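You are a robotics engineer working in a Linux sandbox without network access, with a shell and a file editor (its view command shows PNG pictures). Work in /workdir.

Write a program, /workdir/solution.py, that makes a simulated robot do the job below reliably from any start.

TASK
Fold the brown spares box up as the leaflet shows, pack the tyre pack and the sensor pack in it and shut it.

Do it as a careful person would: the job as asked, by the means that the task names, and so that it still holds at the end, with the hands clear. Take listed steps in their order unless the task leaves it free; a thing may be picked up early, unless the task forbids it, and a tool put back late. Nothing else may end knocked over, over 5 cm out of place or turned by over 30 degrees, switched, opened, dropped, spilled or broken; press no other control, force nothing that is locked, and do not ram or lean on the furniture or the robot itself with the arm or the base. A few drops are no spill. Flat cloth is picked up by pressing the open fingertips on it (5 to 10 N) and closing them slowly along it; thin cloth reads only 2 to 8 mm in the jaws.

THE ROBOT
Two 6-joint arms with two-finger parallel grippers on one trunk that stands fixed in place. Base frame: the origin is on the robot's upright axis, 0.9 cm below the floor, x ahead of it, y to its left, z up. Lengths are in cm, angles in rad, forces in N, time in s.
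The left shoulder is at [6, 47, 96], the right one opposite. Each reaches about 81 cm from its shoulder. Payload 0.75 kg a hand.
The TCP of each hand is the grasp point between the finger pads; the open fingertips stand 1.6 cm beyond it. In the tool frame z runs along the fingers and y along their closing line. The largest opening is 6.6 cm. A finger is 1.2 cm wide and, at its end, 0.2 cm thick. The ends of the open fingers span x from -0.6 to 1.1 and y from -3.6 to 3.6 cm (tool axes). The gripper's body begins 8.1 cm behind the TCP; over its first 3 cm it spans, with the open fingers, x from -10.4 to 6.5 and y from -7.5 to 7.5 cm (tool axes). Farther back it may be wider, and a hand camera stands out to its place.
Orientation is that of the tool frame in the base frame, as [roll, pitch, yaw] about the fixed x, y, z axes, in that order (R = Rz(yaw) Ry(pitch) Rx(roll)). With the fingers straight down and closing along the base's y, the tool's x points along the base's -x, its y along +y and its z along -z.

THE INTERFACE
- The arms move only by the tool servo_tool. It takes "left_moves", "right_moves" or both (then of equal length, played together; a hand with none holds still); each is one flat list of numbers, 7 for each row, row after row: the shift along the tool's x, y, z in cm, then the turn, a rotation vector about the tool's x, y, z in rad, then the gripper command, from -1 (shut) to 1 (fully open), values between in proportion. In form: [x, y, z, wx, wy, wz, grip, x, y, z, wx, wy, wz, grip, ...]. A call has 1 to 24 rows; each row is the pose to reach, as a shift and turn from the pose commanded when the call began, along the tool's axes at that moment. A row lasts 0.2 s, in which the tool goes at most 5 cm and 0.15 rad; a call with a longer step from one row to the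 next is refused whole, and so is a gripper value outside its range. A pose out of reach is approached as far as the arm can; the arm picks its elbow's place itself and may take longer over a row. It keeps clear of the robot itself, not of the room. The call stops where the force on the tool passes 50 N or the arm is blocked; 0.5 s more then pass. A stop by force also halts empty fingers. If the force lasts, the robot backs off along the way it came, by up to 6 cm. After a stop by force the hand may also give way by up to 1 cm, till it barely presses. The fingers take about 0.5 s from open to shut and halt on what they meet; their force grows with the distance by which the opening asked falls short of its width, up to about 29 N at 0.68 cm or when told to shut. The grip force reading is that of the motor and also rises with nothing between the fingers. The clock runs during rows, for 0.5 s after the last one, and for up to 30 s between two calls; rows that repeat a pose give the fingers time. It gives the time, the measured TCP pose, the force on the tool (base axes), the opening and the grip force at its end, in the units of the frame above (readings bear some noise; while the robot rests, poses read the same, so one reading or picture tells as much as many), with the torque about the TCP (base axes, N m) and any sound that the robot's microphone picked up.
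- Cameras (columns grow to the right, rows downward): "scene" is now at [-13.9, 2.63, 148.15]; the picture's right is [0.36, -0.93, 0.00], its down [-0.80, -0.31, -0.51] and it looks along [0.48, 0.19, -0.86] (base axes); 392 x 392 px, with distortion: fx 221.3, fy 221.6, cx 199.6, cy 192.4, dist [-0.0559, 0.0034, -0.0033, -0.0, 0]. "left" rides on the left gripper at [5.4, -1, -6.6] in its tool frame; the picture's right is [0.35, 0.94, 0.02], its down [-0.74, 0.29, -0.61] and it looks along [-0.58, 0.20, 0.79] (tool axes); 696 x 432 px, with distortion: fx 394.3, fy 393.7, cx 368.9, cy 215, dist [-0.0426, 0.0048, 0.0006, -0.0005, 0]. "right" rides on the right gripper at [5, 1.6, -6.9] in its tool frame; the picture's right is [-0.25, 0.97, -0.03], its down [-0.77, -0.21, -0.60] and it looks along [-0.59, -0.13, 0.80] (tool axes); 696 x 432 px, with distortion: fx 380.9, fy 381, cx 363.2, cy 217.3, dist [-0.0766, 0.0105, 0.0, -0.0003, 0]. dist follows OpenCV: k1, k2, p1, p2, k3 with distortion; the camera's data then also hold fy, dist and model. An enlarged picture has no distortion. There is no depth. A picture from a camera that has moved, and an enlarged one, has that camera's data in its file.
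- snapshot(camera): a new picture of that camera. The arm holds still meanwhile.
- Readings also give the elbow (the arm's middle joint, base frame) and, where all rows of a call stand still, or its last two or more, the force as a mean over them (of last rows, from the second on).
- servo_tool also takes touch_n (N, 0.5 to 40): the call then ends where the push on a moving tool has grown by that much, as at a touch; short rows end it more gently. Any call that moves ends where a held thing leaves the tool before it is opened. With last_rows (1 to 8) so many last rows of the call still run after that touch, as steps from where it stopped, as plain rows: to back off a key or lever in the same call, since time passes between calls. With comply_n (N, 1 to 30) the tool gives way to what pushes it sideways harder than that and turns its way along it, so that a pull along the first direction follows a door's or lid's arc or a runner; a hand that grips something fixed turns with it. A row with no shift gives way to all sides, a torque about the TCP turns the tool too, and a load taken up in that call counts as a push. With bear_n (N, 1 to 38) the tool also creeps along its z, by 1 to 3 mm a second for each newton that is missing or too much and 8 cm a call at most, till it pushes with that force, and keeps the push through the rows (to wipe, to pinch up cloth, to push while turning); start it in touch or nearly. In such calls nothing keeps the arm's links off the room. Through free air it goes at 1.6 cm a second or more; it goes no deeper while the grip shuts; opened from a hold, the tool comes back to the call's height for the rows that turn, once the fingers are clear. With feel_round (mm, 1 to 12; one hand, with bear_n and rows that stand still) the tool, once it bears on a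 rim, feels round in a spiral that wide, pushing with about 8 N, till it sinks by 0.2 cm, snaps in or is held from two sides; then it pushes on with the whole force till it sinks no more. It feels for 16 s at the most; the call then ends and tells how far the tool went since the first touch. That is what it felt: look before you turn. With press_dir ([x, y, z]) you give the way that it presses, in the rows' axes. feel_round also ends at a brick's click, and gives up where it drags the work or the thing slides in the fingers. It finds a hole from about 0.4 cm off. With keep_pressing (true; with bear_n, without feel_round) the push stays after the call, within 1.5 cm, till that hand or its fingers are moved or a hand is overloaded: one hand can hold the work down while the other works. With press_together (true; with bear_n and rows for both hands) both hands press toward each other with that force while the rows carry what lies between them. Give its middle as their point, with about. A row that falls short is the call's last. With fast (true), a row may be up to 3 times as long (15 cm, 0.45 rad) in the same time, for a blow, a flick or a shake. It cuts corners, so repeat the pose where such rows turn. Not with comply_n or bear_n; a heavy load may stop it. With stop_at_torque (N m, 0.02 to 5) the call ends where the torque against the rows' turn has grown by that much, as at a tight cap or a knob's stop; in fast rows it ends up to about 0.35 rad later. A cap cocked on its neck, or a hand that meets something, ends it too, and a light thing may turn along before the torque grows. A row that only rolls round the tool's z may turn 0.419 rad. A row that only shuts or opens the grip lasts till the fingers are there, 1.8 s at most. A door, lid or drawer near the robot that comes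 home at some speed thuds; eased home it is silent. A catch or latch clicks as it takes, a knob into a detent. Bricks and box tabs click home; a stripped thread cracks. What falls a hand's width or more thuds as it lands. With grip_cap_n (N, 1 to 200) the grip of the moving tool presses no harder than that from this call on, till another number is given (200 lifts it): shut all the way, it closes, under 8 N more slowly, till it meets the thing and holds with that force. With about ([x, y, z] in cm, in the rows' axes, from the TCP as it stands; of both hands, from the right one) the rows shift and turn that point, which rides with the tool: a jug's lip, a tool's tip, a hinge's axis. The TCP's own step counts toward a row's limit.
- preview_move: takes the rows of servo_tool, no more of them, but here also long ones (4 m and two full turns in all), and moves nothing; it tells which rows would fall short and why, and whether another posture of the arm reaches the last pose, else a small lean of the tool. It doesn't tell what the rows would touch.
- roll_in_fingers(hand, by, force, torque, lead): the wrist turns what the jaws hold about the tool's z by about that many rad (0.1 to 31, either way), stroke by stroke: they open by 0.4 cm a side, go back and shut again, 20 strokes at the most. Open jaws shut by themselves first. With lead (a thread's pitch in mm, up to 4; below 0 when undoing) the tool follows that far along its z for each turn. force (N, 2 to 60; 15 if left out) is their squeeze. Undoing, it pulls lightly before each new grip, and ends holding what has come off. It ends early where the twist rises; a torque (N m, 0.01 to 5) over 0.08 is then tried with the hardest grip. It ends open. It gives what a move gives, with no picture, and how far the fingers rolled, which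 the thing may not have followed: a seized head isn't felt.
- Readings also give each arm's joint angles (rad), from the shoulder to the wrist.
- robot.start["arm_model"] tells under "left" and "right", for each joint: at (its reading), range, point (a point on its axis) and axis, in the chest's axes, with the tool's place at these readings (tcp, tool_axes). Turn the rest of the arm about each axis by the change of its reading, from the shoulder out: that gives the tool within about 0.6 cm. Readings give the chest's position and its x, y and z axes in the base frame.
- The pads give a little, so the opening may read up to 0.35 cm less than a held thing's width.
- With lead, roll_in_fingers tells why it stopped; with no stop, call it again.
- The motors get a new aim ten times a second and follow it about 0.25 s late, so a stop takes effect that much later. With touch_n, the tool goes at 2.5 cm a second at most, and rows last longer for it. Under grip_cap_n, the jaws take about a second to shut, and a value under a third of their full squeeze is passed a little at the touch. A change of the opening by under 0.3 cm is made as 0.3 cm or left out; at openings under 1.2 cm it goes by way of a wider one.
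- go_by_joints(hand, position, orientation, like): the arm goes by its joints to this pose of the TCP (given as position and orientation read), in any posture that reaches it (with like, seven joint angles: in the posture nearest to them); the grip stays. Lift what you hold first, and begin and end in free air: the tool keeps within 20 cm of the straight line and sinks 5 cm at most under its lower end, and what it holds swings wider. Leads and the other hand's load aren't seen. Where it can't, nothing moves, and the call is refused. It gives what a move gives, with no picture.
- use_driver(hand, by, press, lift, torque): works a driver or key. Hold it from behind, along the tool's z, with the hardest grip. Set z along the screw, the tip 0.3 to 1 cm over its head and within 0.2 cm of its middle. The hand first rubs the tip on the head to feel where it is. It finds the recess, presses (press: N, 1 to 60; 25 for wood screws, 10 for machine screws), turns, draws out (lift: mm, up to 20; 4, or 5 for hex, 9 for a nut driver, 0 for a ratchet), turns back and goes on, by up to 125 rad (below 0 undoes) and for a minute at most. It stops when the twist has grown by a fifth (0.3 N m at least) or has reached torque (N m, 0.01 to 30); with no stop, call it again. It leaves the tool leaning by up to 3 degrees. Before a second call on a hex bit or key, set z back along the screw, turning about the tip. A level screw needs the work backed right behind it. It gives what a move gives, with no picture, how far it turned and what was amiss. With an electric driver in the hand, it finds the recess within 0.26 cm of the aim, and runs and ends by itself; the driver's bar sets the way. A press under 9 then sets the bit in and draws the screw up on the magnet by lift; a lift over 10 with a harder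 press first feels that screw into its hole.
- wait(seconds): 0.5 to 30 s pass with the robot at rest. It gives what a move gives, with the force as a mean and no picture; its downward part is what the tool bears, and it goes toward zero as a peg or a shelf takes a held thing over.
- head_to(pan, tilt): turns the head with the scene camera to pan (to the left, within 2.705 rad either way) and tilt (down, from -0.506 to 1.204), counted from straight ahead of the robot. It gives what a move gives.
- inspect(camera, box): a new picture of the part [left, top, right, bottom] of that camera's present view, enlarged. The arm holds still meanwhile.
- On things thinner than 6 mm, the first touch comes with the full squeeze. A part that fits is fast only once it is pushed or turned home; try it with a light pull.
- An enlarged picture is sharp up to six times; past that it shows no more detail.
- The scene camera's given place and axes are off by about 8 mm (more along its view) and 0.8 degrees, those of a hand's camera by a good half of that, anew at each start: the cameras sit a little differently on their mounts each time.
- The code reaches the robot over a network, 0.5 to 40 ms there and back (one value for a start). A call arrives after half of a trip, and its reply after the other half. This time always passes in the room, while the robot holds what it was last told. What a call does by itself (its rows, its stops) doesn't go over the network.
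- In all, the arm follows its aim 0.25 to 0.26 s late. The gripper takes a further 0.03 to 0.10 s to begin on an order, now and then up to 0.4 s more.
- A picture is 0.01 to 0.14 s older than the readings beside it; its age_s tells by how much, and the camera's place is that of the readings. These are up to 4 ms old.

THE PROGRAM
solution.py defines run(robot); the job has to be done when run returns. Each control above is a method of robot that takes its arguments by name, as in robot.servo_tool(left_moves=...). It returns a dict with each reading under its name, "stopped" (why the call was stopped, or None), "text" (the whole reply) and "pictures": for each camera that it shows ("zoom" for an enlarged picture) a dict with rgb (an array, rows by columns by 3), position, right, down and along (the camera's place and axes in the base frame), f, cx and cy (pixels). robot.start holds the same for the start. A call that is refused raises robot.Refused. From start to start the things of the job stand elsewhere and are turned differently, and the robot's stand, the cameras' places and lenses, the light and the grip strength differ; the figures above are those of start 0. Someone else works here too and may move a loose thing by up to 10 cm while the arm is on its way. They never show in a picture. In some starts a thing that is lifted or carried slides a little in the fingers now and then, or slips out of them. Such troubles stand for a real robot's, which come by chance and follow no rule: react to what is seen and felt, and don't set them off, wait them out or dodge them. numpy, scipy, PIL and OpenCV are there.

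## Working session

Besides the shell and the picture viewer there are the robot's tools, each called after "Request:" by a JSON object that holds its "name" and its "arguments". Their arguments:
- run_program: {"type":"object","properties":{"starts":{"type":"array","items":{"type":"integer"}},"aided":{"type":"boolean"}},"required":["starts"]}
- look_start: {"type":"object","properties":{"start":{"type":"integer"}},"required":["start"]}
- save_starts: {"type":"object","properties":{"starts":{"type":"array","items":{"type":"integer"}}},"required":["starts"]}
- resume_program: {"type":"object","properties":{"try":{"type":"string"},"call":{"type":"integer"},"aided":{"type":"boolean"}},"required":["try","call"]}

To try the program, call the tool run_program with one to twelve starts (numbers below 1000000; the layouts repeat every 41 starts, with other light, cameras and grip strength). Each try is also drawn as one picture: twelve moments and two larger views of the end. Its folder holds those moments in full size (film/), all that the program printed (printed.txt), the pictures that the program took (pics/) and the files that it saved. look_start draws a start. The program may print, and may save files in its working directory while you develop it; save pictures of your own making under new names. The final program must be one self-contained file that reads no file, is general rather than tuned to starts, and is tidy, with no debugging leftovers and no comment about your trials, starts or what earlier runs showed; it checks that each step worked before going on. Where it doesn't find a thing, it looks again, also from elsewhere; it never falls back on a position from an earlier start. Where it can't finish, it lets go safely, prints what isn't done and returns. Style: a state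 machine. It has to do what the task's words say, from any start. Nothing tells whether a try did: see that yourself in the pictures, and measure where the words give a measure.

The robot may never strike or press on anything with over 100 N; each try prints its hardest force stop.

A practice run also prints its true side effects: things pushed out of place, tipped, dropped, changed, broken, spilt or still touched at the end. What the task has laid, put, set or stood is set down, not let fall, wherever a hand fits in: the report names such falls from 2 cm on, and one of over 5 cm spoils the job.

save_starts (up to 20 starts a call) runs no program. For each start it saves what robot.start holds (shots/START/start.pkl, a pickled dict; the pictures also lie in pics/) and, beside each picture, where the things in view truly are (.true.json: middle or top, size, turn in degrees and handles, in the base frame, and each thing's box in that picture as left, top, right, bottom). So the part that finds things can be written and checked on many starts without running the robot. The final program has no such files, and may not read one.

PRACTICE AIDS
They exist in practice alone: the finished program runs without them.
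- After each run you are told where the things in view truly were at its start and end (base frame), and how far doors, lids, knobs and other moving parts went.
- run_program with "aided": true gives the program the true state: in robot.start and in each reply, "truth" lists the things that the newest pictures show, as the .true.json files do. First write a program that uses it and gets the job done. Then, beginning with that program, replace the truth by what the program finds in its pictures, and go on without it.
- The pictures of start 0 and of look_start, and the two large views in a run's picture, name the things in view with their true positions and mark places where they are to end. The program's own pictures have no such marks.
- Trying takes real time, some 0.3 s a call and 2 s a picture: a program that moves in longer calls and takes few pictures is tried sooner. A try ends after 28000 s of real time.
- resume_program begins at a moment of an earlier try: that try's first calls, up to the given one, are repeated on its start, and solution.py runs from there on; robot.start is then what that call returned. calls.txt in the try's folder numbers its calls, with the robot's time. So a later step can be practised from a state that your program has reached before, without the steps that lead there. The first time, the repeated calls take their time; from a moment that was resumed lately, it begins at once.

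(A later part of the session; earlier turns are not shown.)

Request:
{"name": "run_program", "arguments": {"starts": [28,29,30,31,32,33,34,35,36,37]}}

```text
start 28: the program ran to its end; ended at 427 s after 311 calls; force stops 0; side effects: none; picture: runs/158_start28/film.png
truly, at the start (base frame, cm): brown spares box middle [29.6, 6.2, 73.6], turned 24.0 degrees; tyre pack middle [32.1, -24.0, 74.4], turned 92.0 degrees; brown spares box inside top [29.5, 6.4, 73.8], turned 24.0 degrees; sensor pack middle [35.5, -35.8, 74.4], turned -83.0 degrees; brown spares box front wall middle [34.2, -4.1, 73.6], turned to -0.0 degrees (shut 90.0, open 0.0); brown spares box wall top middle [35.4, -6.9, 73.6], turned to -0.0 degrees (shut 90.0, open 0.0); brown spares box right front ear middle [44.5, 0.5, 73.6], turned to -0.0 degrees (shut 90.0, open 0.0); brown spares box right side middle [39.9, 10.8, 73.6], turned to -0.0 degrees (shut 90.0, open 0.0); brown spares box inner wall middle [36.6, -9.6, 73.6], turned to -0.0 degrees (shut 90.0, open 0.0); brown spares box left front ear middle [23.8, -8.7, 73.6], turned to -0.0 degrees (shut 90.0, open 0.0); spares box leaflet middle [57.8, 10.7, 86.7], turned -88.0 degrees; brown spares box left side middle [19.2, 1.6, 73.6], turned to 0.0 degrees (shut 90.0, open 0.0); brown spares box back wall middle [25.0, 16.6, 73.6], turned to -0.0 degrees (shut 90.0, open 0.0); brown spares box right back ear middle [35.4, 21.1, 73.6], turned to 0.0 degrees (shut 90.0, open 0.0); brown spares box lid middle [20.6, 26.4, 73.6], turned to -0.0 degrees (shut 90.0, open 0.0); brown spares box right lid wing middle [29.9, 30.9, 73.6], turned to 0.0 degrees (shut 90.0, open 0.0)
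truly, at the end (base frame, cm): brown spares box middle [35.1, -13.8, 73.6], turned 0.0 degrees; tyre pack middle [43.9, -44.1, 74.4], turned 4.0 degrees; brown spares box inside top [35.1, -13.7, 73.8], turned 0.0 degrees; sensor pack middle [29.9, -44.2, 74.4], turned -173.0 degrees; brown spares box inner wall middle [35.2, -31.1, 73.7], turned to -0.0 degrees (shut 90.0, open 0.0); brown spares box wall top middle [35.2, -28.2, 73.7], turned to -0.0 degrees (shut 90.0, open 0.0); brown spares box front wall middle [35.1, -25.2, 73.7], turned to 0.7 degrees (shut 90.0, open 0.0); brown spares box left front ear middle [23.8, -25.1, 73.7], turned to 0.7 degrees (shut 90.0, open 0.0); brown spares box lid flap middle [35.1, 16.0, 83.1], turned to 0.5 degrees (shut 90.0, open 0.0); brown spares box right front ear middle [46.1, -25.1, 74.9], turned to 0.3 degrees (shut 90.0, open 0.0)
truly, parts that move: brown spares box front wall turns from 90 (shut) to 0 (open) degrees: -0 at the start, -0 to 6.5 on the way, 0.7 at the end; brown spares box wall top turns from 90 (shut) to 0 (open) degrees: -0 at the start, -0.1 to -0 on the way, -0 at the end; brown spares box right front ear turns from 90 (shut) to 0 (open) degrees: -0 at the start, -1.4 to 0.3 on the way, 0.3 at the end; brown spares box right side turns from 90 (shut) to 0 (open) degrees: -0 at the start, -0 to 54.3 on the way, 28.7 at the end; brown spares box inner wall turns from 90 (shut) to 0 (open) degrees: -0 at the start, -0 to -0 on the way, -0 at the end; brown spares box left front ear turns from 90 (shut) to 0 (open) degrees: -0 at the start, -0 to 0.7 on the way, 0.7 at the end; brown spares box left side turns from 90 (shut) to 0 (open) degrees: 0 at the start, 0 to 0.2 on the way, 0.2 at the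 end; brown spares box back wall turns from 90 (shut) to 0 (open) degrees: -0 at the start, -0.4 to 6.7 on the way, -0.2 at the end
fold: the hands have no room for the next step
fold: the hands have no room for the next step
fold: the hands have no room for the next step
fold: the hands have no room for the next step
fold: the hands have no room for the next step
fold: the hands have no room for the next step
Stopped, because "near side lift" was tried too often. Not done: near side lift, far side, near side, near back ear, far back ear, near front ear, far front ear, near side trim, far side trim, front wall lift, front, roll, lock, near wing, far wing, back wall lift, flap, back wall, shut, tyre pack, sensor pack.

start 29: the program ran to its end; ended at 1395 s after 874 calls; force stops 0; side effects: none; picture: runs/158_start29/film.png
truly, at the start (base frame, cm): brown spares box middle [35.0, 19.4, 74.4], turned 40.0 degrees; tyre pack middle [42.0, -10.8, 75.1], turned 130.0 degrees; brown spares box inside top [34.9, 19.5, 74.5], turned 40.0 degrees; sensor pack middle [53.7, -2.1, 75.1], turned -39.0 degrees; brown spares box right side middle [43.6, 26.7, 74.4], turned to -0.0 degrees (shut 90.0, open 0.0); brown spares box right back ear middle [36.3, 35.3, 74.4], turned to 0.0 degrees (shut 90.0, open 0.0); brown spares box back wall middle [27.6, 28.0, 74.4], turned to -0.0 degrees (shut 90.0, open 0.0); brown spares box right front ear middle [50.9, 18.1, 74.4], turned to -0.0 degrees (shut 90.0, open 0.0); brown spares box front wall middle [42.3, 10.8, 74.4], turned to -0.0 degrees (shut 90.0, open 0.0); brown spares box left front ear middle [33.7, 3.5, 74.4], turned to -0.0 degrees (shut 90.0, open 0.0); brown spares box right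 lid wing middle [28.2, 43.1, 74.4], turned to 0.0 degrees (shut 90.0, open 0.0); brown spares box wall top middle [44.3, 8.5, 74.4], turned to -0.0 degrees (shut 90.0, open 0.0); brown spares box left side middle [26.4, 12.0, 74.4], turned to -0.0 degrees (shut 90.0, open 0.0); brown spares box lid middle [20.6, 36.2, 74.4], turned to 0.0 degrees (shut 90.0, open 0.0); spares box leaflet middle [49.4, 55.4, 87.5], turned -42.0 degrees; brown spares box inner wall middle [46.2, 6.2, 74.4], turned to -0.0 degrees (shut 90.0, open 0.0)
truly, at the end (base frame, cm): brown spares box middle [45.5, -9.6, 74.4], turned 24.0 degrees; tyre pack middle [66.0, -18.9, 75.1], turned 19.0 degrees; brown spares box inside top [45.4, -9.4, 74.6], turned 24.0 degrees; sensor pack middle [64.9, -3.4, 75.1], turned -155.0 degrees; spares box leaflet middle [49.4, 55.4, 87.5], turned -42.0 degrees; brown spares box lid flap middle [33.3, 18.5, 82.4], turned to 0.9 degrees (shut 90.0, open 0.0); brown spares box left front ear middle [43.6, -19.5, 77.1], turned to 89.6 degrees (shut 90.0, open 0.0); brown spares box wall top middle [48.9, -17.2, 79.7], turned to 83.6 degrees (shut 90.0, open 0.0); brown spares box front wall middle [49.0, -17.5, 77.0], turned to 89.5 degrees (shut 90.0, open 0.0); brown spares box left side middle [37.6, -13.1, 77.1], turned to 89.2 degrees (shut 90.0, open 0.0); brown spares box inner wall middle [48.7, -16.9, 77.1], turned to 95.5 degrees (shut 90.0, open 0.0); brown spares box right lid wing middle [46.3, 14.2, 78.4], turned to 11.1 degrees (shut 90.0, open 0.0)
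truly, parts that move: brown spares box right side turns from 90 (shut) to 0 (open) degrees: -0 at the start, -0 to 141 on the way, 89.2 at the end; brown spares box right back ear turns from 90 (shut) to 0 (open) degrees: 0 at the start, -13.2 to 151.5 on the way, 89.3 at the end; brown spares box back wall turns from 90 (shut) to 0 (open) degrees: -0 at the start, -9.7 to 6.3 on the way, -1 at the end; brown spares box right front ear turns from 90 (shut) to 0 (open) degrees: -0 at the start, -13.2 to 136.4 on the way, 89.6 at the end; brown spares box front wall turns from 90 (shut) to 0 (open) degrees: -0 at the start, -0.1 to 91.4 on the way, 89.5 at the end; brown spares box left front ear turns from 90 (shut) to 0 (open) degrees: -0 at the start, -25.2 to 148.7 on the way, 89.6 at the end; brown spares box right lid wing turns from 90 (shut) to 0 (open) degrees: 0 at the start, 0 to 26.4 on the way, 11.1 at the end; brown spares box wall top turns from 90 (shut) to 0 (open) degrees: -0 at the start, -0 to 98.4 on the way, 83.6 at the end
shift: too many indices for array: array is 1-dimensional, but 2 were indexed
Stopped, because "shift" was tried too often. Not done: near wing, far wing, back wall lift, flap, back wall, shut, tyre pack, sensor pack.

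start 30: the program ran to its end; ended at 1196 s after 629 calls; force stops 0; side effects: none; picture: runs/158_start30/film.png
truly, at the start (base frame, cm): brown spares box middle [45.3, 14.8, 74.7], turned 18.0 degrees; tyre pack middle [34.2, -9.2, 75.4], turned -173.0 degrees; brown spares box inside top [45.3, 15.0, 74.9], turned 18.0 degrees; sensor pack middle [49.0, -14.0, 75.5], turned 157.0 degrees; brown spares box left front ear middle [38.1, 0.6, 74.7], turned to -0.0 degrees (shut 90.0, open 0.0); brown spares box left side middle [34.6, 11.3, 74.7], turned to 0.0 degrees (shut 90.0, open 0.0); brown spares box left back ear middle [31.0, 21.9, 74.7], turned to 0.0 degrees (shut 90.0, open 0.0); brown spares box inner wall middle [50.8, -1.6, 74.7], turned to -0.0 degrees (shut 90.0, open 0.0); brown spares box wall top middle [49.8, 1.2, 74.7], turned to -0.0 degrees (shut 90.0, open 0.0); brown spares box front wall middle [48.9, 4.1, 74.7], turned to -0.0 degrees (shut 90.0, open 0.0); brown spares box back wall middle [41.7, 25.6, 74.7], turned to -0.0 degrees (shut 90.0, open 0.0); brown spares box left lid wing middle [28.5, 32.9, 74.7], turned to 0.0 degrees (shut 90.0, open 0.0); brown spares box lid middle [38.3, 35.8, 74.7], turned to 0.0 degrees (shut 90.0, open 0.0); brown spares box right front ear middle [59.6, 7.7, 74.7], turned to -0.0 degrees (shut 90.0, open 0.0); brown spares box right side middle [56.1, 18.4, 74.7], turned to -0.0 degrees (shut 90.0, open 0.0); brown spares box right back ear middle [52.5, 29.1, 74.7], turned to 0.0 degrees (shut 90.0, open 0.0)
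truly, at the end (base frame, cm): brown spares box middle [40.1, -7.8, 74.7], turned 1.0 degrees; tyre pack middle [37.0, -8.0, 75.7], turned 90.0 degrees; brown spares box inside top [40.1, -7.6, 74.9], turned 1.0 degrees; sensor pack middle [43.1, -7.7, 75.8], turned -89.0 degrees; brown spares box wall top middle [40.2, -16.2, 80.1], turned to 87.2 degrees (shut 90.0, open 0.0); brown spares box left front ear middle [34.5, -16.3, 77.4], turned to 89.6 degrees (shut 90.0, open 0.0); brown spares box front wall middle [40.3, -16.5, 77.4], turned to 89.5 degrees (shut 90.0, open 0.0); brown spares box inner wall middle [40.2, -15.8, 77.5], turned to 92.0 degrees (shut 90.0, open 0.0); brown spares box lid flap middle [40.2, -15.3, 78.0], turned to 87.8 degrees (shut 90.0, open 0.0); brown spares box right front ear middle [46.0, -16.0, 77.4], turned to 89.6 degrees (shut 90.0, open 0.0)
truly, parts that move: brown spares box left front ear turns from 90 (shut) to 0 (open) degrees: -0 at the start, -21.8 to 144.9 on the way, 89.6 at the end; brown spares box left side turns from 90 (shut) to 0 (open) degrees: 0 at the start, 0 to 144 on the way, 89.2 at the end; brown spares box left back ear turns from 90 (shut) to 0 (open) degrees: 0 at the start, -21.8 to 162.3 on the way, 89.5 at the end; brown spares box inner wall turns from 90 (shut) to 0 (open) degrees: -0 at the start, -0 to 114.7 on the way, 92 at the end; brown spares box wall top turns from 90 (shut) to 0 (open) degrees: -0 at the start, -0 to 98.5 on the way, 87.2 at the end; brown spares box front wall turns from 90 (shut) to 0 (open) degrees: -0 at the start, -0 to 91.4 on the way, 89.5 at the end; brown spares box back wall turns from 90 (shut) to 0 (open) degrees: -0 at the start, -3.2 to 90.5 on the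 way, 87.6 at the end; brown spares box left lid wing turns from 90 (shut) to 0 (open) degrees: 0 at the start, 0 to 159.8 on the way, 94.9 at the end
one view is left out: the blank is not clear in the picture
The box is folded, packed and shut.

start 31: the program ran to its end; ended at 1396 s after 728 calls; force stops 0; side effects: none; picture: runs/158_start31/film.png
truly, at the start (base frame, cm): brown spares box middle [46.2, 11.2, 74.2], turned -4.0 degrees; tyre pack middle [49.4, -19.9, 74.9], turned -173.0 degrees; brown spares box inside top [46.2, 11.4, 74.3], turned -4.0 degrees; sensor pack middle [55.1, -30.5, 75.0], turned 88.0 degrees; brown spares box left side middle [34.9, 12.1, 74.2], turned to -0.0 degrees (shut 90.0, open 0.0); brown spares box left front ear middle [34.0, 0.9, 74.2], turned to -0.0 degrees (shut 90.0, open 0.0); brown spares box left back ear middle [35.8, 23.3, 74.2], turned to 0.0 degrees (shut 90.0, open 0.0); brown spares box front wall middle [45.3, -0.1, 74.2], turned to -0.0 degrees (shut 90.0, open 0.0); brown spares box back wall middle [47.1, 22.5, 74.2], turned to -0.0 degrees (shut 90.0, open 0.0); brown spares box wall top middle [45.0, -3.0, 74.2], turned to -0.0 degrees (shut 90.0, open 0.0); brown spares box inner wall middle [44.8, -6.0, 74.2], turned to -0.0 degrees (shut 90.0, open 0.0); brown spares box left lid wing middle [37.7, 34.4, 74.2], turned to 0.0 degrees (shut 90.0, open 0.0); brown spares box right side middle [57.4, 10.4, 74.2], turned to -0.0 degrees (shut 90.0, open 0.0); brown spares box lid middle [47.9, 33.3, 74.2], turned to 0.0 degrees (shut 90.0, open 0.0); brown spares box right front ear middle [56.5, -0.9, 74.2], turned to -0.0 degrees (shut 90.0, open 0.0); brown spares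 box right back ear middle [58.3, 21.6, 74.2], turned to 0.0 degrees (shut 90.0, open 0.0)
truly, at the end (base frame, cm): brown spares box middle [44.0, -2.7, 74.2], turned 6.0 degrees; brown spares box inside top [44.0, -2.5, 74.3], turned 6.0 degrees
truly, parts that move: brown spares box left side turns from 90 (shut) to 0 (open) degrees: -0 at the start, -0 to 146.8 on the way, 89.2 at the end; brown spares box left front ear turns from 90 (shut) to 0 (open) degrees: -0 at the start, -27.9 to 147.7 on the way, 89.6 at the end; brown spares box left back ear turns from 90 (shut) to 0 (open) degrees: 0 at the start, -27.9 to 162.7 on the way, 89.6 at the end; brown spares box front wall turns from 90 (shut) to 0 (open) degrees: -0 at the start, -0 to 91.6 on the way, 89.5 at the end; brown spares box back wall turns from 90 (shut) to 0 (open) degrees: -0 at the start, -3.2 to 90.5 on the way, 89.3 at the end; brown spares box wall top turns from 90 (shut) to 0 (open) degrees: -0 at the start, -0 to 97 on the way, 84.8 at the end; brown spares box inner wall turns from 90 (shut) to 0 (open) degrees: -0 at the start, -0 to 110.9 on the way, 94.3 at the end; brown spares box left lid wing turns from 90 (shut) to 0 (open) degrees: 0 at the start, 0 to 157.8 on the way, 93.7 at the end
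pack: the tyre pack is not in the fingers
The box is folded, packed and shut.

start 32: the program ran to its end; ended at 1263 s after 673 calls; force stops 0; side effects: none; picture: runs/158_start32/film.png
truly, at the start (base frame, cm): brown spares box middle [35.0, 13.2, 74.4], turned -17.0 degrees; tyre pack middle [28.1, -18.2, 75.1], turned -106.0 degrees; brown spares box inside top [35.1, 13.3, 74.6], turned -17.0 degrees; sensor pack middle [40.7, -17.6, 75.2], turned 87.0 degrees; brown spares box back wall middle [38.3, 24.0, 74.4], turned to -0.0 degrees (shut 90.0, open 0.0); brown spares box inner wall middle [30.1, -3.4, 74.4], turned to -0.0 degrees (shut 90.0, open 0.0); brown spares box right side middle [45.9, 9.9, 74.4], turned to -0.0 degrees (shut 90.0, open 0.0); brown spares box right back ear middle [49.1, 20.7, 74.4], turned to 0.0 degrees (shut 90.0, open 0.0); brown spares box wall top middle [30.9, -0.6, 74.4], turned to -0.0 degrees (shut 90.0, open 0.0); brown spares box left side middle [24.2, 16.4, 74.4], turned to -0.0 degrees (shut 90.0, open 0.0); brown spares box left back ear middle [27.4, 27.2, 74.4], turned to 0.0 degrees (shut 90.0, open 0.0); brown spares box front wall middle [31.8, 2.3, 74.4], turned to -0.0 degrees (shut 90.0, open 0.0); brown spares box right front ear middle [42.6, -0.9, 74.4], turned to -0.0 degrees (shut 90.0, open 0.0); brown spares box lid middle [41.4, 34.4, 74.4], turned to 0.0 degrees (shut 90.0, open 0.0); brown spares box right lid wing middle [51.3, 31.7, 74.4], turned to 0.0 degrees (shut 90.0, open 0.0); brown spares box left lid wing middle [31.6, 37.6, 74.4], turned to 0.0 degrees (shut 90.0, open 0.0)
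truly, at the end (base frame, cm): brown spares box middle [39.9, -7.1, 74.4], turned -1.0 degrees; brown spares box inside top [39.9, -6.9, 74.6], turned -1.0 degrees; brown spares box wall top middle [39.7, -15.5, 79.8], turned to 86.2 degrees (shut 90.0, open 0.0); brown spares box left front ear middle [34.0, -15.3, 77.1], turned to 89.6 degrees (shut 90.0, open 0.0); brown spares box front wall middle [39.7, -15.8, 77.1], turned to 89.5 degrees (shut 90.0, open 0.0); brown spares box lid flap middle [39.8, -14.7, 77.8], turned to 90.7 degrees (shut 90.0, open 0.0); brown spares box inner wall middle [39.7, -15.1, 77.2], turned to 93.0 degrees (shut 90.0, open 0.0); brown spares box right front ear middle [45.5, -15.6, 77.1], turned to 89.6 degrees (shut 90.0, open 0.0)
truly, parts that move: brown spares box back wall turns from 90 (shut) to 0 (open) degrees: -0 at the start, -3.3 to 90.5 on the way, 89.7 at the end; brown spares box inner wall turns from 90 (shut) to 0 (open) degrees: -0 at the start, -0 to 110.6 on the way, 93 at the end; brown spares box right side turns from 90 (shut) to 0 (open) degrees: -0 at the start, -0 to 141.3 on the way, 89.2 at the end; brown spares box right back ear turns from 90 (shut) to 0 (open) degrees: 0 at the start, -13.8 to 152.1 on the way, 89.7 at the end; brown spares box wall top turns from 90 (shut) to 0 (open) degrees: -0 at the start, -0 to 95.4 on the way, 86.2 at the end; brown spares box left side turns from 90 (shut) to 0 (open) degrees: -0 at the start, -0 to 142.1 on the way, 89.2 at the end; brown spares box left back ear turns from 90 (shut) to 0 (open) degrees: 0 at the start, -16.6 to 152.5 on the way, 89.6 at the end; brown spares box front wall turns from 90 (shut) to 0 (open) degrees: -0 at the start, -0.1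 to 91.8 on the way, 89.5 at the end
one view is left out: the left hand has no clear way
The box is folded, packed and shut.

start 33: the program ran to its end; ended at 1280 s after 676 calls; force stops 1, the hardest at 53 N; side effects: none; picture: runs/158_start33/film.png
truly, at the start (base frame, cm): brown spares box middle [30.8, 6.4, 74.4], turned -22.0 degrees; tyre pack middle [42.6, -20.2, 75.3], turned 65.0 degrees; brown spares box inside top [30.9, 6.5, 74.6], turned -22.0 degrees; sensor pack middle [45.6, -6.7, 75.1], turned -146.0 degrees; brown spares box right front ear middle [37.2, -8.2, 74.4], turned to -0.0 degrees (shut 90.0, open 0.0); brown spares box back wall middle [35.0, 16.9, 74.4], turned to -0.0 degrees (shut 90.0, open 0.0); brown spares box inner wall middle [24.5, -9.6, 74.4], turned to -0.0 degrees (shut 90.0, open 0.0); brown spares box left back ear middle [24.5, 21.0, 74.4], turned to 0.0 degrees (shut 90.0, open 0.0); brown spares box right back ear middle [45.5, 12.7, 74.4], turned to 0.0 degrees (shut 90.0, open 0.0); brown spares box left side middle [20.3, 10.6, 74.4], turned to -0.0 degrees (shut 90.0, open 0.0); brown spares box wall top middle [25.6, -6.9, 74.4], turned to -0.0 degrees (shut 90.0, open 0.0); brown spares box right side middle [41.4, 2.2, 74.4], turned to -0.0 degrees (shut 90.0, open 0.0); brown spares box lid middle [39.0, 27.0, 74.4], turned to 0.0 degrees (shut 90.0, open 0.0); brown spares box front wall middle [26.7, -4.1, 74.4], turned to -0.0 degrees (shut 90.0, open 0.0); brown spares box left lid wing middle [29.6, 31.1, 74.4], turned to 0.0 degrees (shut 90.0, open 0.0); brown spares box right lid wing middle [48.7, 23.5, 74.4], turned to 0.0 degrees (shut 90.0, open 0.0)
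truly, at the end (base frame, cm): brown spares box middle [39.1, -8.5, 74.4], turned 1.0 degrees; brown spares box inside top [39.1, -8.3, 74.6], turned 1.0 degrees; brown spares box wall top middle [39.2, -16.9, 79.8], turned to 86.8 degrees (shut 90.0, open 0.0); brown spares box front wall middle [39.2, -17.2, 77.1], turned to 89.5 degrees (shut 90.0, open 0.0); brown spares box inner wall middle [39.2, -16.5, 77.2], turned to 92.4 degrees (shut 90.0, open 0.0); brown spares box lid flap middle [39.2, -16.1, 77.5], turned to 89.4 degrees (shut 90.0, open 0.0)
truly, parts that move: brown spares box right front ear turns from 90 (shut) to 0 (open) degrees: -0 at the start, -21.2 to 139.3 on the way, 89.6 at the end; brown spares box back wall turns from 90 (shut) to 0 (open) degrees: -0 at the start, -3 to 90.5 on the way, 89.3 at the end; brown spares box inner wall turns from 90 (shut) to 0 (open) degrees: -0 at the start, -0.1 to 110.3 on the way, 92.4 at the end; brown spares box left back ear turns from 90 (shut) to 0 (open) degrees: 0 at the start, -22.1 to 156.9 on the way, 89.6 at the end; brown spares box right back ear turns from 90 (shut) to 0 (open) degrees: 0 at the start, -21.2 to 155.2 on the way, 90.6 at the end; brown spares box left side turns from 90 (shut) to 0 (open) degrees: -0 at the start, -0 to 144.1 on the way, 89.2 at the end; brown spares box wall top turns from 90 (shut) to 0 (open) degrees: -0 at the start, -0 to 98.9 on the way, 86.8 at the end; brown spares box right side turns from 90 (shut) to 0 (open) degrees: -0 at the start, -0 to 143.8 on the way, 89.2 at the end
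one view is left out: the blank is not clear in the picture
one view is left out: the blank is not clear in the picture
one view is left out: the blank is not clear in the picture
one view is left out: the blank is not clear in the picture
fold: stopped in row 17 (left hand): the force on the tool passed its limit at 53 N (the readings are from after the stop); the commanded pose is now the measured one
The box is folded, packed and shut.

start 34: the program ran to its end; ended at 1183 s after 606 calls; force stops 0; side effects: none; picture: runs/158_start34/film.png
truly, at the start (base frame, cm): brown spares box middle [39.8, 9.0, 74.9], turned -2.0 degrees; tyre pack middle [56.7, -14.7, 75.7], turned -75.0 degrees; brown spares box inside top [39.8, 9.2, 75.1], turned -2.0 degrees; sensor pack middle [44.2, -30.4, 75.7], turned 170.0 degrees; brown spares box left side middle [28.4, 9.5, 74.9], turned to -0.0 degrees (shut 90.0, open 0.0); brown spares box left front ear middle [28.0, -1.8, 74.9], turned to -0.0 degrees (shut 90.0, open 0.0); brown spares box left back ear middle [28.9, 20.7, 74.9], turned to 0.0 degrees (shut 90.0, open 0.0); brown spares box front wall middle [39.3, -2.3, 74.9], turned to -0.0 degrees (shut 90.0, open 0.0); brown spares box back wall middle [40.2, 20.3, 74.9], turned to -0.0 degrees (shut 90.0, open 0.0); brown spares box wall top middle [39.2, -5.3, 74.9], turned to -0.0 degrees (shut 90.0, open 0.0); brown spares box inner wall middle [39.0, -8.3, 74.9], turned to -0.0 degrees (shut 90.0, open 0.0); brown spares box left lid wing middle [30.4, 31.9, 74.9], turned to 0.0 degrees (shut 90.0, open 0.0); brown spares box right side middle [51.1, 8.5, 74.9], turned to -0.0 degrees (shut 90.0, open 0.0); brown spares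 box lid middle [40.7, 31.1, 74.9], turned to 0.0 degrees (shut 90.0, open 0.0); brown spares box right front ear middle [50.6, -2.7, 74.9], turned to -0.0 degrees (shut 90.0, open 0.0); brown spares box right back ear middle [51.5, 19.8, 74.9], turned to 0.0 degrees (shut 90.0, open 0.0)
truly, at the end (base frame, cm): brown spares box middle [39.2, -6.1, 74.9], turned -3.0 degrees; tyre pack middle [36.2, -5.4, 76.0], turned -94.0 degrees; brown spares box inside top [39.2, -5.9, 75.1], turned -3.0 degrees; sensor pack middle [42.3, -5.8, 76.0], turned -93.0 degrees; brown spares box wall top middle [38.7, -14.4, 80.3], turned to 88.8 degrees (shut 90.0, open 0.0); brown spares box left front ear middle [33.0, -14.1, 77.6], turned to 89.6 degrees (shut 90.0, open 0.0); brown spares box front wall middle [38.7, -14.8, 77.6], turned to 89.5 degrees (shut 90.0, open 0.0); brown spares box inner wall middle [38.7, -14.1, 77.7], turned to 90.4 degrees (shut 90.0, open 0.0); brown spares box lid flap middle [38.8, -13.6, 78.0], turned to 87.3 degrees (shut 90.0, open 0.0); brown spares box right front ear middle [44.5, -14.7, 77.6], turned to 89.6 degrees (shut 90.0, open 0.0); spares box leaflet middle [68.2, 32.3, 88.1], turned -72.0 degrees
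truly, parts that move: brown spares box left side turns from 90 (shut) to 0 (open) degrees: -0 at the start, -0 to 143.6 on the way, 89.3 at the end; brown spares box left front ear turns from 90 (shut) to 0 (open) degrees: -0 at the start, -20.7 to 148.6 on the way, 89.6 at the end; brown spares box left back ear turns from 90 (shut) to 0 (open) degrees: 0 at the start, -20.6 to 156.5 on the way, 90.2 at the end; brown spares box front wall turns from 90 (shut) to 0 (open) degrees: -0 at the start, -0 to 90.7 on the way, 89.5 at the end; brown spares box back wall turns from 90 (shut) to 0 (open) degrees: -0 at the start, -2.7 to 90.5 on the way, 87.7 at the end; brown spares box wall top turns from 90 (shut) to 0 (open) degrees: -0 at the start, -0 to 99.3 on the way, 88.8 at the end; brown spares box inner wall turns from 90 (shut) to 0 (open) degrees: -0 at the start, -0 to 107.6 on the way, 90.4 at the end; brown spares box left lid wing turns from 90 (shut) to 0 (open) degrees: 0 at the start, 0 to 158.5 on the way, 94.1 at the end
The box is folded, packed and shut.

start 35: the program ran to its end; ended at 1126 s after 585 calls; force stops 0; side effects: none; picture: runs/158_start35/film.png
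truly, at the start (base frame, cm): brown spares box middle [44.1, 7.8, 74.2], turned 2.0 degrees; tyre pack middle [43.6, -22.0, 75.0], turned 99.0 degrees; brown spares box inside top [44.1, 8.0, 74.4], turned 2.0 degrees; sensor pack middle [59.8, -19.2, 75.0], turned 115.0 degrees; brown spares box left side middle [32.8, 7.4, 74.2], turned to -0.0 degrees (shut 90.0, open 0.0); brown spares box left back ear middle [32.4, 18.7, 74.2], turned to 0.0 degrees (shut 90.0, open 0.0); brown spares box left front ear middle [33.2, -3.8, 74.2], turned to -0.0 degrees (shut 90.0, open 0.0); brown spares box inner wall middle [44.7, -9.4, 74.2], turned to -0.0 degrees (shut 90.0, open 0.0); brown spares box back wall middle [43.7, 19.1, 74.2], turned to -0.0 degrees (shut 90.0, open 0.0); brown spares box wall top middle [44.6, -6.5, 74.2], turned to -0.0 degrees (shut 90.0, open 0.0); brown spares box front wall middle [44.5, -3.5, 74.2], turned to -0.0 degrees (shut 90.0, open 0.0); brown spares box left lid wing middle [33.1, 29.9, 74.2], turned to 0.0 degrees (shut 90.0, open 0.0); brown spares box right side middle [55.4, 8.2, 74.2], turned to -0.0 degrees (shut 90.0, open 0.0); brown spares box lid middle [43.3, 29.9, 74.2], turned to 0.0 degrees (shut 90.0, open 0.0); brown spares box right back ear middle [55.0, 19.5, 74.2], turned to 0.0 degrees (shut 90.0, open 0.0); brown spares box right front ear middle [55.8, -3.0, 74.2], turned to -0.0 degrees (shut 90.0, open 0.0)
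truly, at the end (base frame, cm): brown spares box middle [40.4, -8.2, 74.2], turned 3.0 degrees; tyre pack middle [37.6, -8.0, 75.3], turned 93.0 degrees; brown spares box inside top [40.4, -8.0, 74.4], turned 3.0 degrees; sensor pack middle [43.6, -7.6, 75.3], turned -86.0 degrees; brown spares box wall top middle [40.8, -16.5, 79.6], turned to 87.4 degrees (shut 90.0, open 0.0); brown spares box left front ear middle [35.1, -16.8, 76.9], turned to 89.6 degrees (shut 90.0, open 0.0); brown spares box front wall middle [40.9, -16.9, 76.9], turned to 89.5 degrees (shut 90.0, open 0.0); brown spares box inner wall middle [40.8, -16.2, 77.0], turned to 91.8 degrees (shut 90.0, open 0.0); brown spares box lid flap middle [40.8, -15.7, 77.4], turned to 87.7 degrees (shut 90.0, open 0.0); brown spares box right front ear middle [46.6, -16.2, 76.9], turned to 89.6 degrees (shut 90.0, open 0.0)
truly, parts that move: brown spares box left side turns from 90 (shut) to 0 (open) degrees: -0 at the start, -0 to 145.8 on the way, 89.2 at the end; brown spares box left back ear turns from 90 (shut) to 0 (open) degrees: 0 at the start, -26.8 to 153.5 on the way, 89.7 at the end; brown spares box left front ear turns from 90 (shut) to 0 (open) degrees: -0 at the start, -26.8 to 147.2 on the way, 89.6 at the end; brown spares box inner wall turns from 90 (shut) to 0 (open) degrees: -0 at the start, -0.1 to 111.8 on the way, 91.8 at the end; brown spares box back wall turns from 90 (shut) to 0 (open) degrees: -0 at the start, -3.2 to 90.5 on the way, 87.6 at the end; brown spares box wall top turns from 90 (shut) to 0 (open) degrees: -0 at the start, -0.1 to 98.9 on the way, 87.4 at the end; brown spares box front wall turns from 90 (shut) to 0 (open) degrees: -0 at the start, -0 to 91.4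 on the way, 89.5 at the end; brown spares box left lid wing turns from 90 (shut) to 0 (open) degrees: 0 at the start, 0 to 158.9 on the way, 94.4 at the end
The box is folded, packed and shut.

start 36: the program ran to its end; ended at 1238 s after 664 calls; force stops 0; side effects: none; picture: runs/158_start36/film.png
truly, at the start (base frame, cm): brown spares box middle [39.1, 8.9, 74.6], turned -21.0 degrees; tyre pack middle [30.0, -23.4, 75.3], turned -14.0 degrees; brown spares box inside top [39.1, 9.1, 74.7], turned -21.0 degrees; sensor pack middle [49.5, -28.2, 75.3], turned 140.0 degrees; brown spares box left side middle [28.5, 13.0, 74.6], turned to -0.0 degrees (shut 90.0, open 0.0); brown spares box inner wall middle [32.8, -7.2, 74.6], turned to -0.0 degrees (shut 90.0, open 0.0); brown spares box left front ear middle [24.4, 2.6, 74.6], turned to -0.0 degrees (shut 90.0, open 0.0); brown spares box wall top middle [33.8, -4.4, 74.6], turned to -0.0 degrees (shut 90.0, open 0.0); brown spares box left back ear middle [32.7, 23.5, 74.6], turned to 0.0 degrees (shut 90.0, open 0.0); brown spares box front wall middle [34.9, -1.7, 74.6], turned to -0.0 degrees (shut 90.0, open 0.0); brown spares box right front ear middle [45.5, -5.7, 74.6], turned to -0.0 degrees (shut 90.0, open 0.0); brown spares box back wall middle [43.2, 19.4, 74.6], turned to -0.0 degrees (shut 90.0, open 0.0); brown spares box right side middle [49.6, 4.8, 74.6], turned to -0.0 degrees (shut 90.0, open 0.0); brown spares box left lid wing middle [37.8, 33.6, 74.6], turned to 0.0 degrees (shut 90.0, open 0.0); brown spares box right back ear middle [53.7, 15.2, 74.6], turned to 0.0 degrees (shut 90.0, open 0.0); brown spares box lid middle [47.2, 29.5, 74.6], turned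 to 0.0 degrees (shut 90.0, open 0.0)
truly, at the end (base frame, cm): brown spares box middle [38.7, -5.6, 74.6], turned -6.0 degrees; tyre pack middle [35.6, -5.1, 75.6], turned 81.0 degrees; brown spares box inside top [38.7, -5.4, 74.7], turned -6.0 degrees; sensor pack middle [41.6, -5.7, 75.6], turned -96.0 degrees; brown spares box wall top middle [37.8, -13.9, 79.9], turned to 86.9 degrees (shut 90.0, open 0.0); brown spares box front wall middle [37.8, -14.2, 77.3], turned to 89.5 degrees (shut 90.0, open 0.0); brown spares box left front ear middle [32.1, -13.3, 77.3], turned to 89.6 degrees (shut 90.0, open 0.0); brown spares box inner wall middle [37.9, -13.5, 77.3], turned to 92.3 degrees (shut 90.0, open 0.0); brown spares box lid flap middle [37.9, -13.2, 77.9], turned to 90.7 degrees (shut 90.0, open 0.0); brown spares box right front ear middle [43.6, -14.5, 77.3], turned to 89.6 degrees (shut 90.0, open 0.0)
truly, parts that move: brown spares box left side turns from 90 (shut) to 0 (open) degrees: -0 at the start, -0 to 147 on the way, 89.2 at the end; brown spares box inner wall turns from 90 (shut) to 0 (open) degrees: -0 at the start, -0 to 111.1 on the way, 92.3 at the end; brown spares box left front ear turns from 90 (shut) to 0 (open) degrees: -0 at the start, -28.4 to 149.4 on the way, 89.6 at the end; brown spares box wall top turns from 90 (shut) to 0 (open) degrees: -0 at the start, -0 to 99.1 on the way, 86.9 at the end; brown spares box left back ear turns from 90 (shut) to 0 (open) degrees: 0 at the start, -28.3 to 156.3 on the way, 89.6 at the end; brown spares box front wall turns from 90 (shut) to 0 (open) degrees: -0 at the start, -0 to 91.3 on the way, 89.5 at the end; brown spares box right front ear turns from 90 (shut) to 0 (open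) degrees: -0 at the start, -12.6 to 139.5 on the way, 89.6 at the end; brown spares box back wall turns from 90 (shut) to 0 (open) degrees: -0 at the start, -3 to 90.5 on the way, 90 at the end
pack: the sensor pack has moved
The box is folded, packed and shut.

start 37: the program ran to its end; ended at 1223 s after 640 calls; force stops 0; side effects: none; picture: runs/158_start37/film.png
truly, at the start (base frame, cm): brown spares box middle [39.6, 13.9, 73.5], turned -14.0 degrees; tyre pack middle [30.7, -15.7, 74.3], turned -81.0 degrees; brown spares box inside top [39.6, 14.0, 73.6], turned -14.0 degrees; sensor pack middle [45.4, -15.0, 74.2], turned -132.0 degrees; brown spares box back wall middle [42.3, 24.9, 73.5], turned to -0.0 degrees (shut 90.0, open 0.0); brown spares box left side middle [28.6, 16.6, 73.5], turned to -0.0 degrees (shut 90.0, open 0.0); brown spares box left back ear middle [31.4, 27.5, 73.5], turned to 0.0 degrees (shut 90.0, open 0.0); brown spares box inner wall middle [35.3, -2.9, 73.5], turned to -0.0 degrees (shut 90.0, open 0.0); brown spares box right side middle [50.5, 11.1, 73.5], turned to -0.0 degrees (shut 90.0, open 0.0); brown spares box front wall middle [36.8, 2.9, 73.5], turned to -0.0 degrees (shut 90.0, open 0.0); brown spares box right back ear middle [53.3, 22.0, 73.5], turned to 0.0 degrees (shut 90.0, open 0.0); brown spares box left front ear middle [25.9, 5.7, 73.5], turned to -0.0 degrees (shut 90.0, open 0.0); brown spares box wall top middle [36.1, 0.0, 73.5], turned to -0.0 degrees (shut 90.0, open 0.0); brown spares box lid middle [45.0, 35.3, 73.5], turned to 0.0 degrees (shut 90.0, open 0.0); brown spares box left lid wing middle [35.1, 38.2, 73.5], turned to 0.0 degrees (shut 90.0, open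 0.0); brown spares box right front ear middle [47.8, 0.2, 73.5], turned to -0.0 degrees (shut 90.0, open 0.0)
truly, at the end (base frame, cm): brown spares box middle [43.9, -3.1, 73.5], turned 7.0 degrees; brown spares box inside top [43.9, -2.9, 73.6], turned 7.0 degrees
truly, parts that move: brown spares box back wall turns from 90 (shut) to 0 (open) degrees: -0 at the start, -3.1 to 90.5 on the way, 88.6 at the end; brown spares box left side turns from 90 (shut) to 0 (open) degrees: -0 at the start, -0 to 146.9 on the way, 89.2 at the end; brown spares box left back ear turns from 90 (shut) to 0 (open) degrees: 0 at the start, -27.9 to 158 on the way, 90.4 at the end; brown spares box inner wall turns from 90 (shut) to 0 (open) degrees: -0 at the start, -0 to 113.3 on the way, 93.4 at the end; brown spares box right side turns from 90 (shut) to 0 (open) degrees: -0 at the start, -0 to 140.3 on the way, 89.2 at the end; brown spares box front wall turns from 90 (shut) to 0 (open) degrees: -0 at the start, -0.2 to 91.9 on the way, 89.5 at the end; brown spares box right back ear turns from 90 (shut) to 0 (open) degrees: 0 at the start, -11.8 to 153.5 on the way, 89.6 at the end; brown spares box left front ear turns from 90 (shut) to 0 (open) degrees: -0 at the start, -27.9 to 145.3 on the way, 89.6 at the end
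The box is folded, packed and shut.
```

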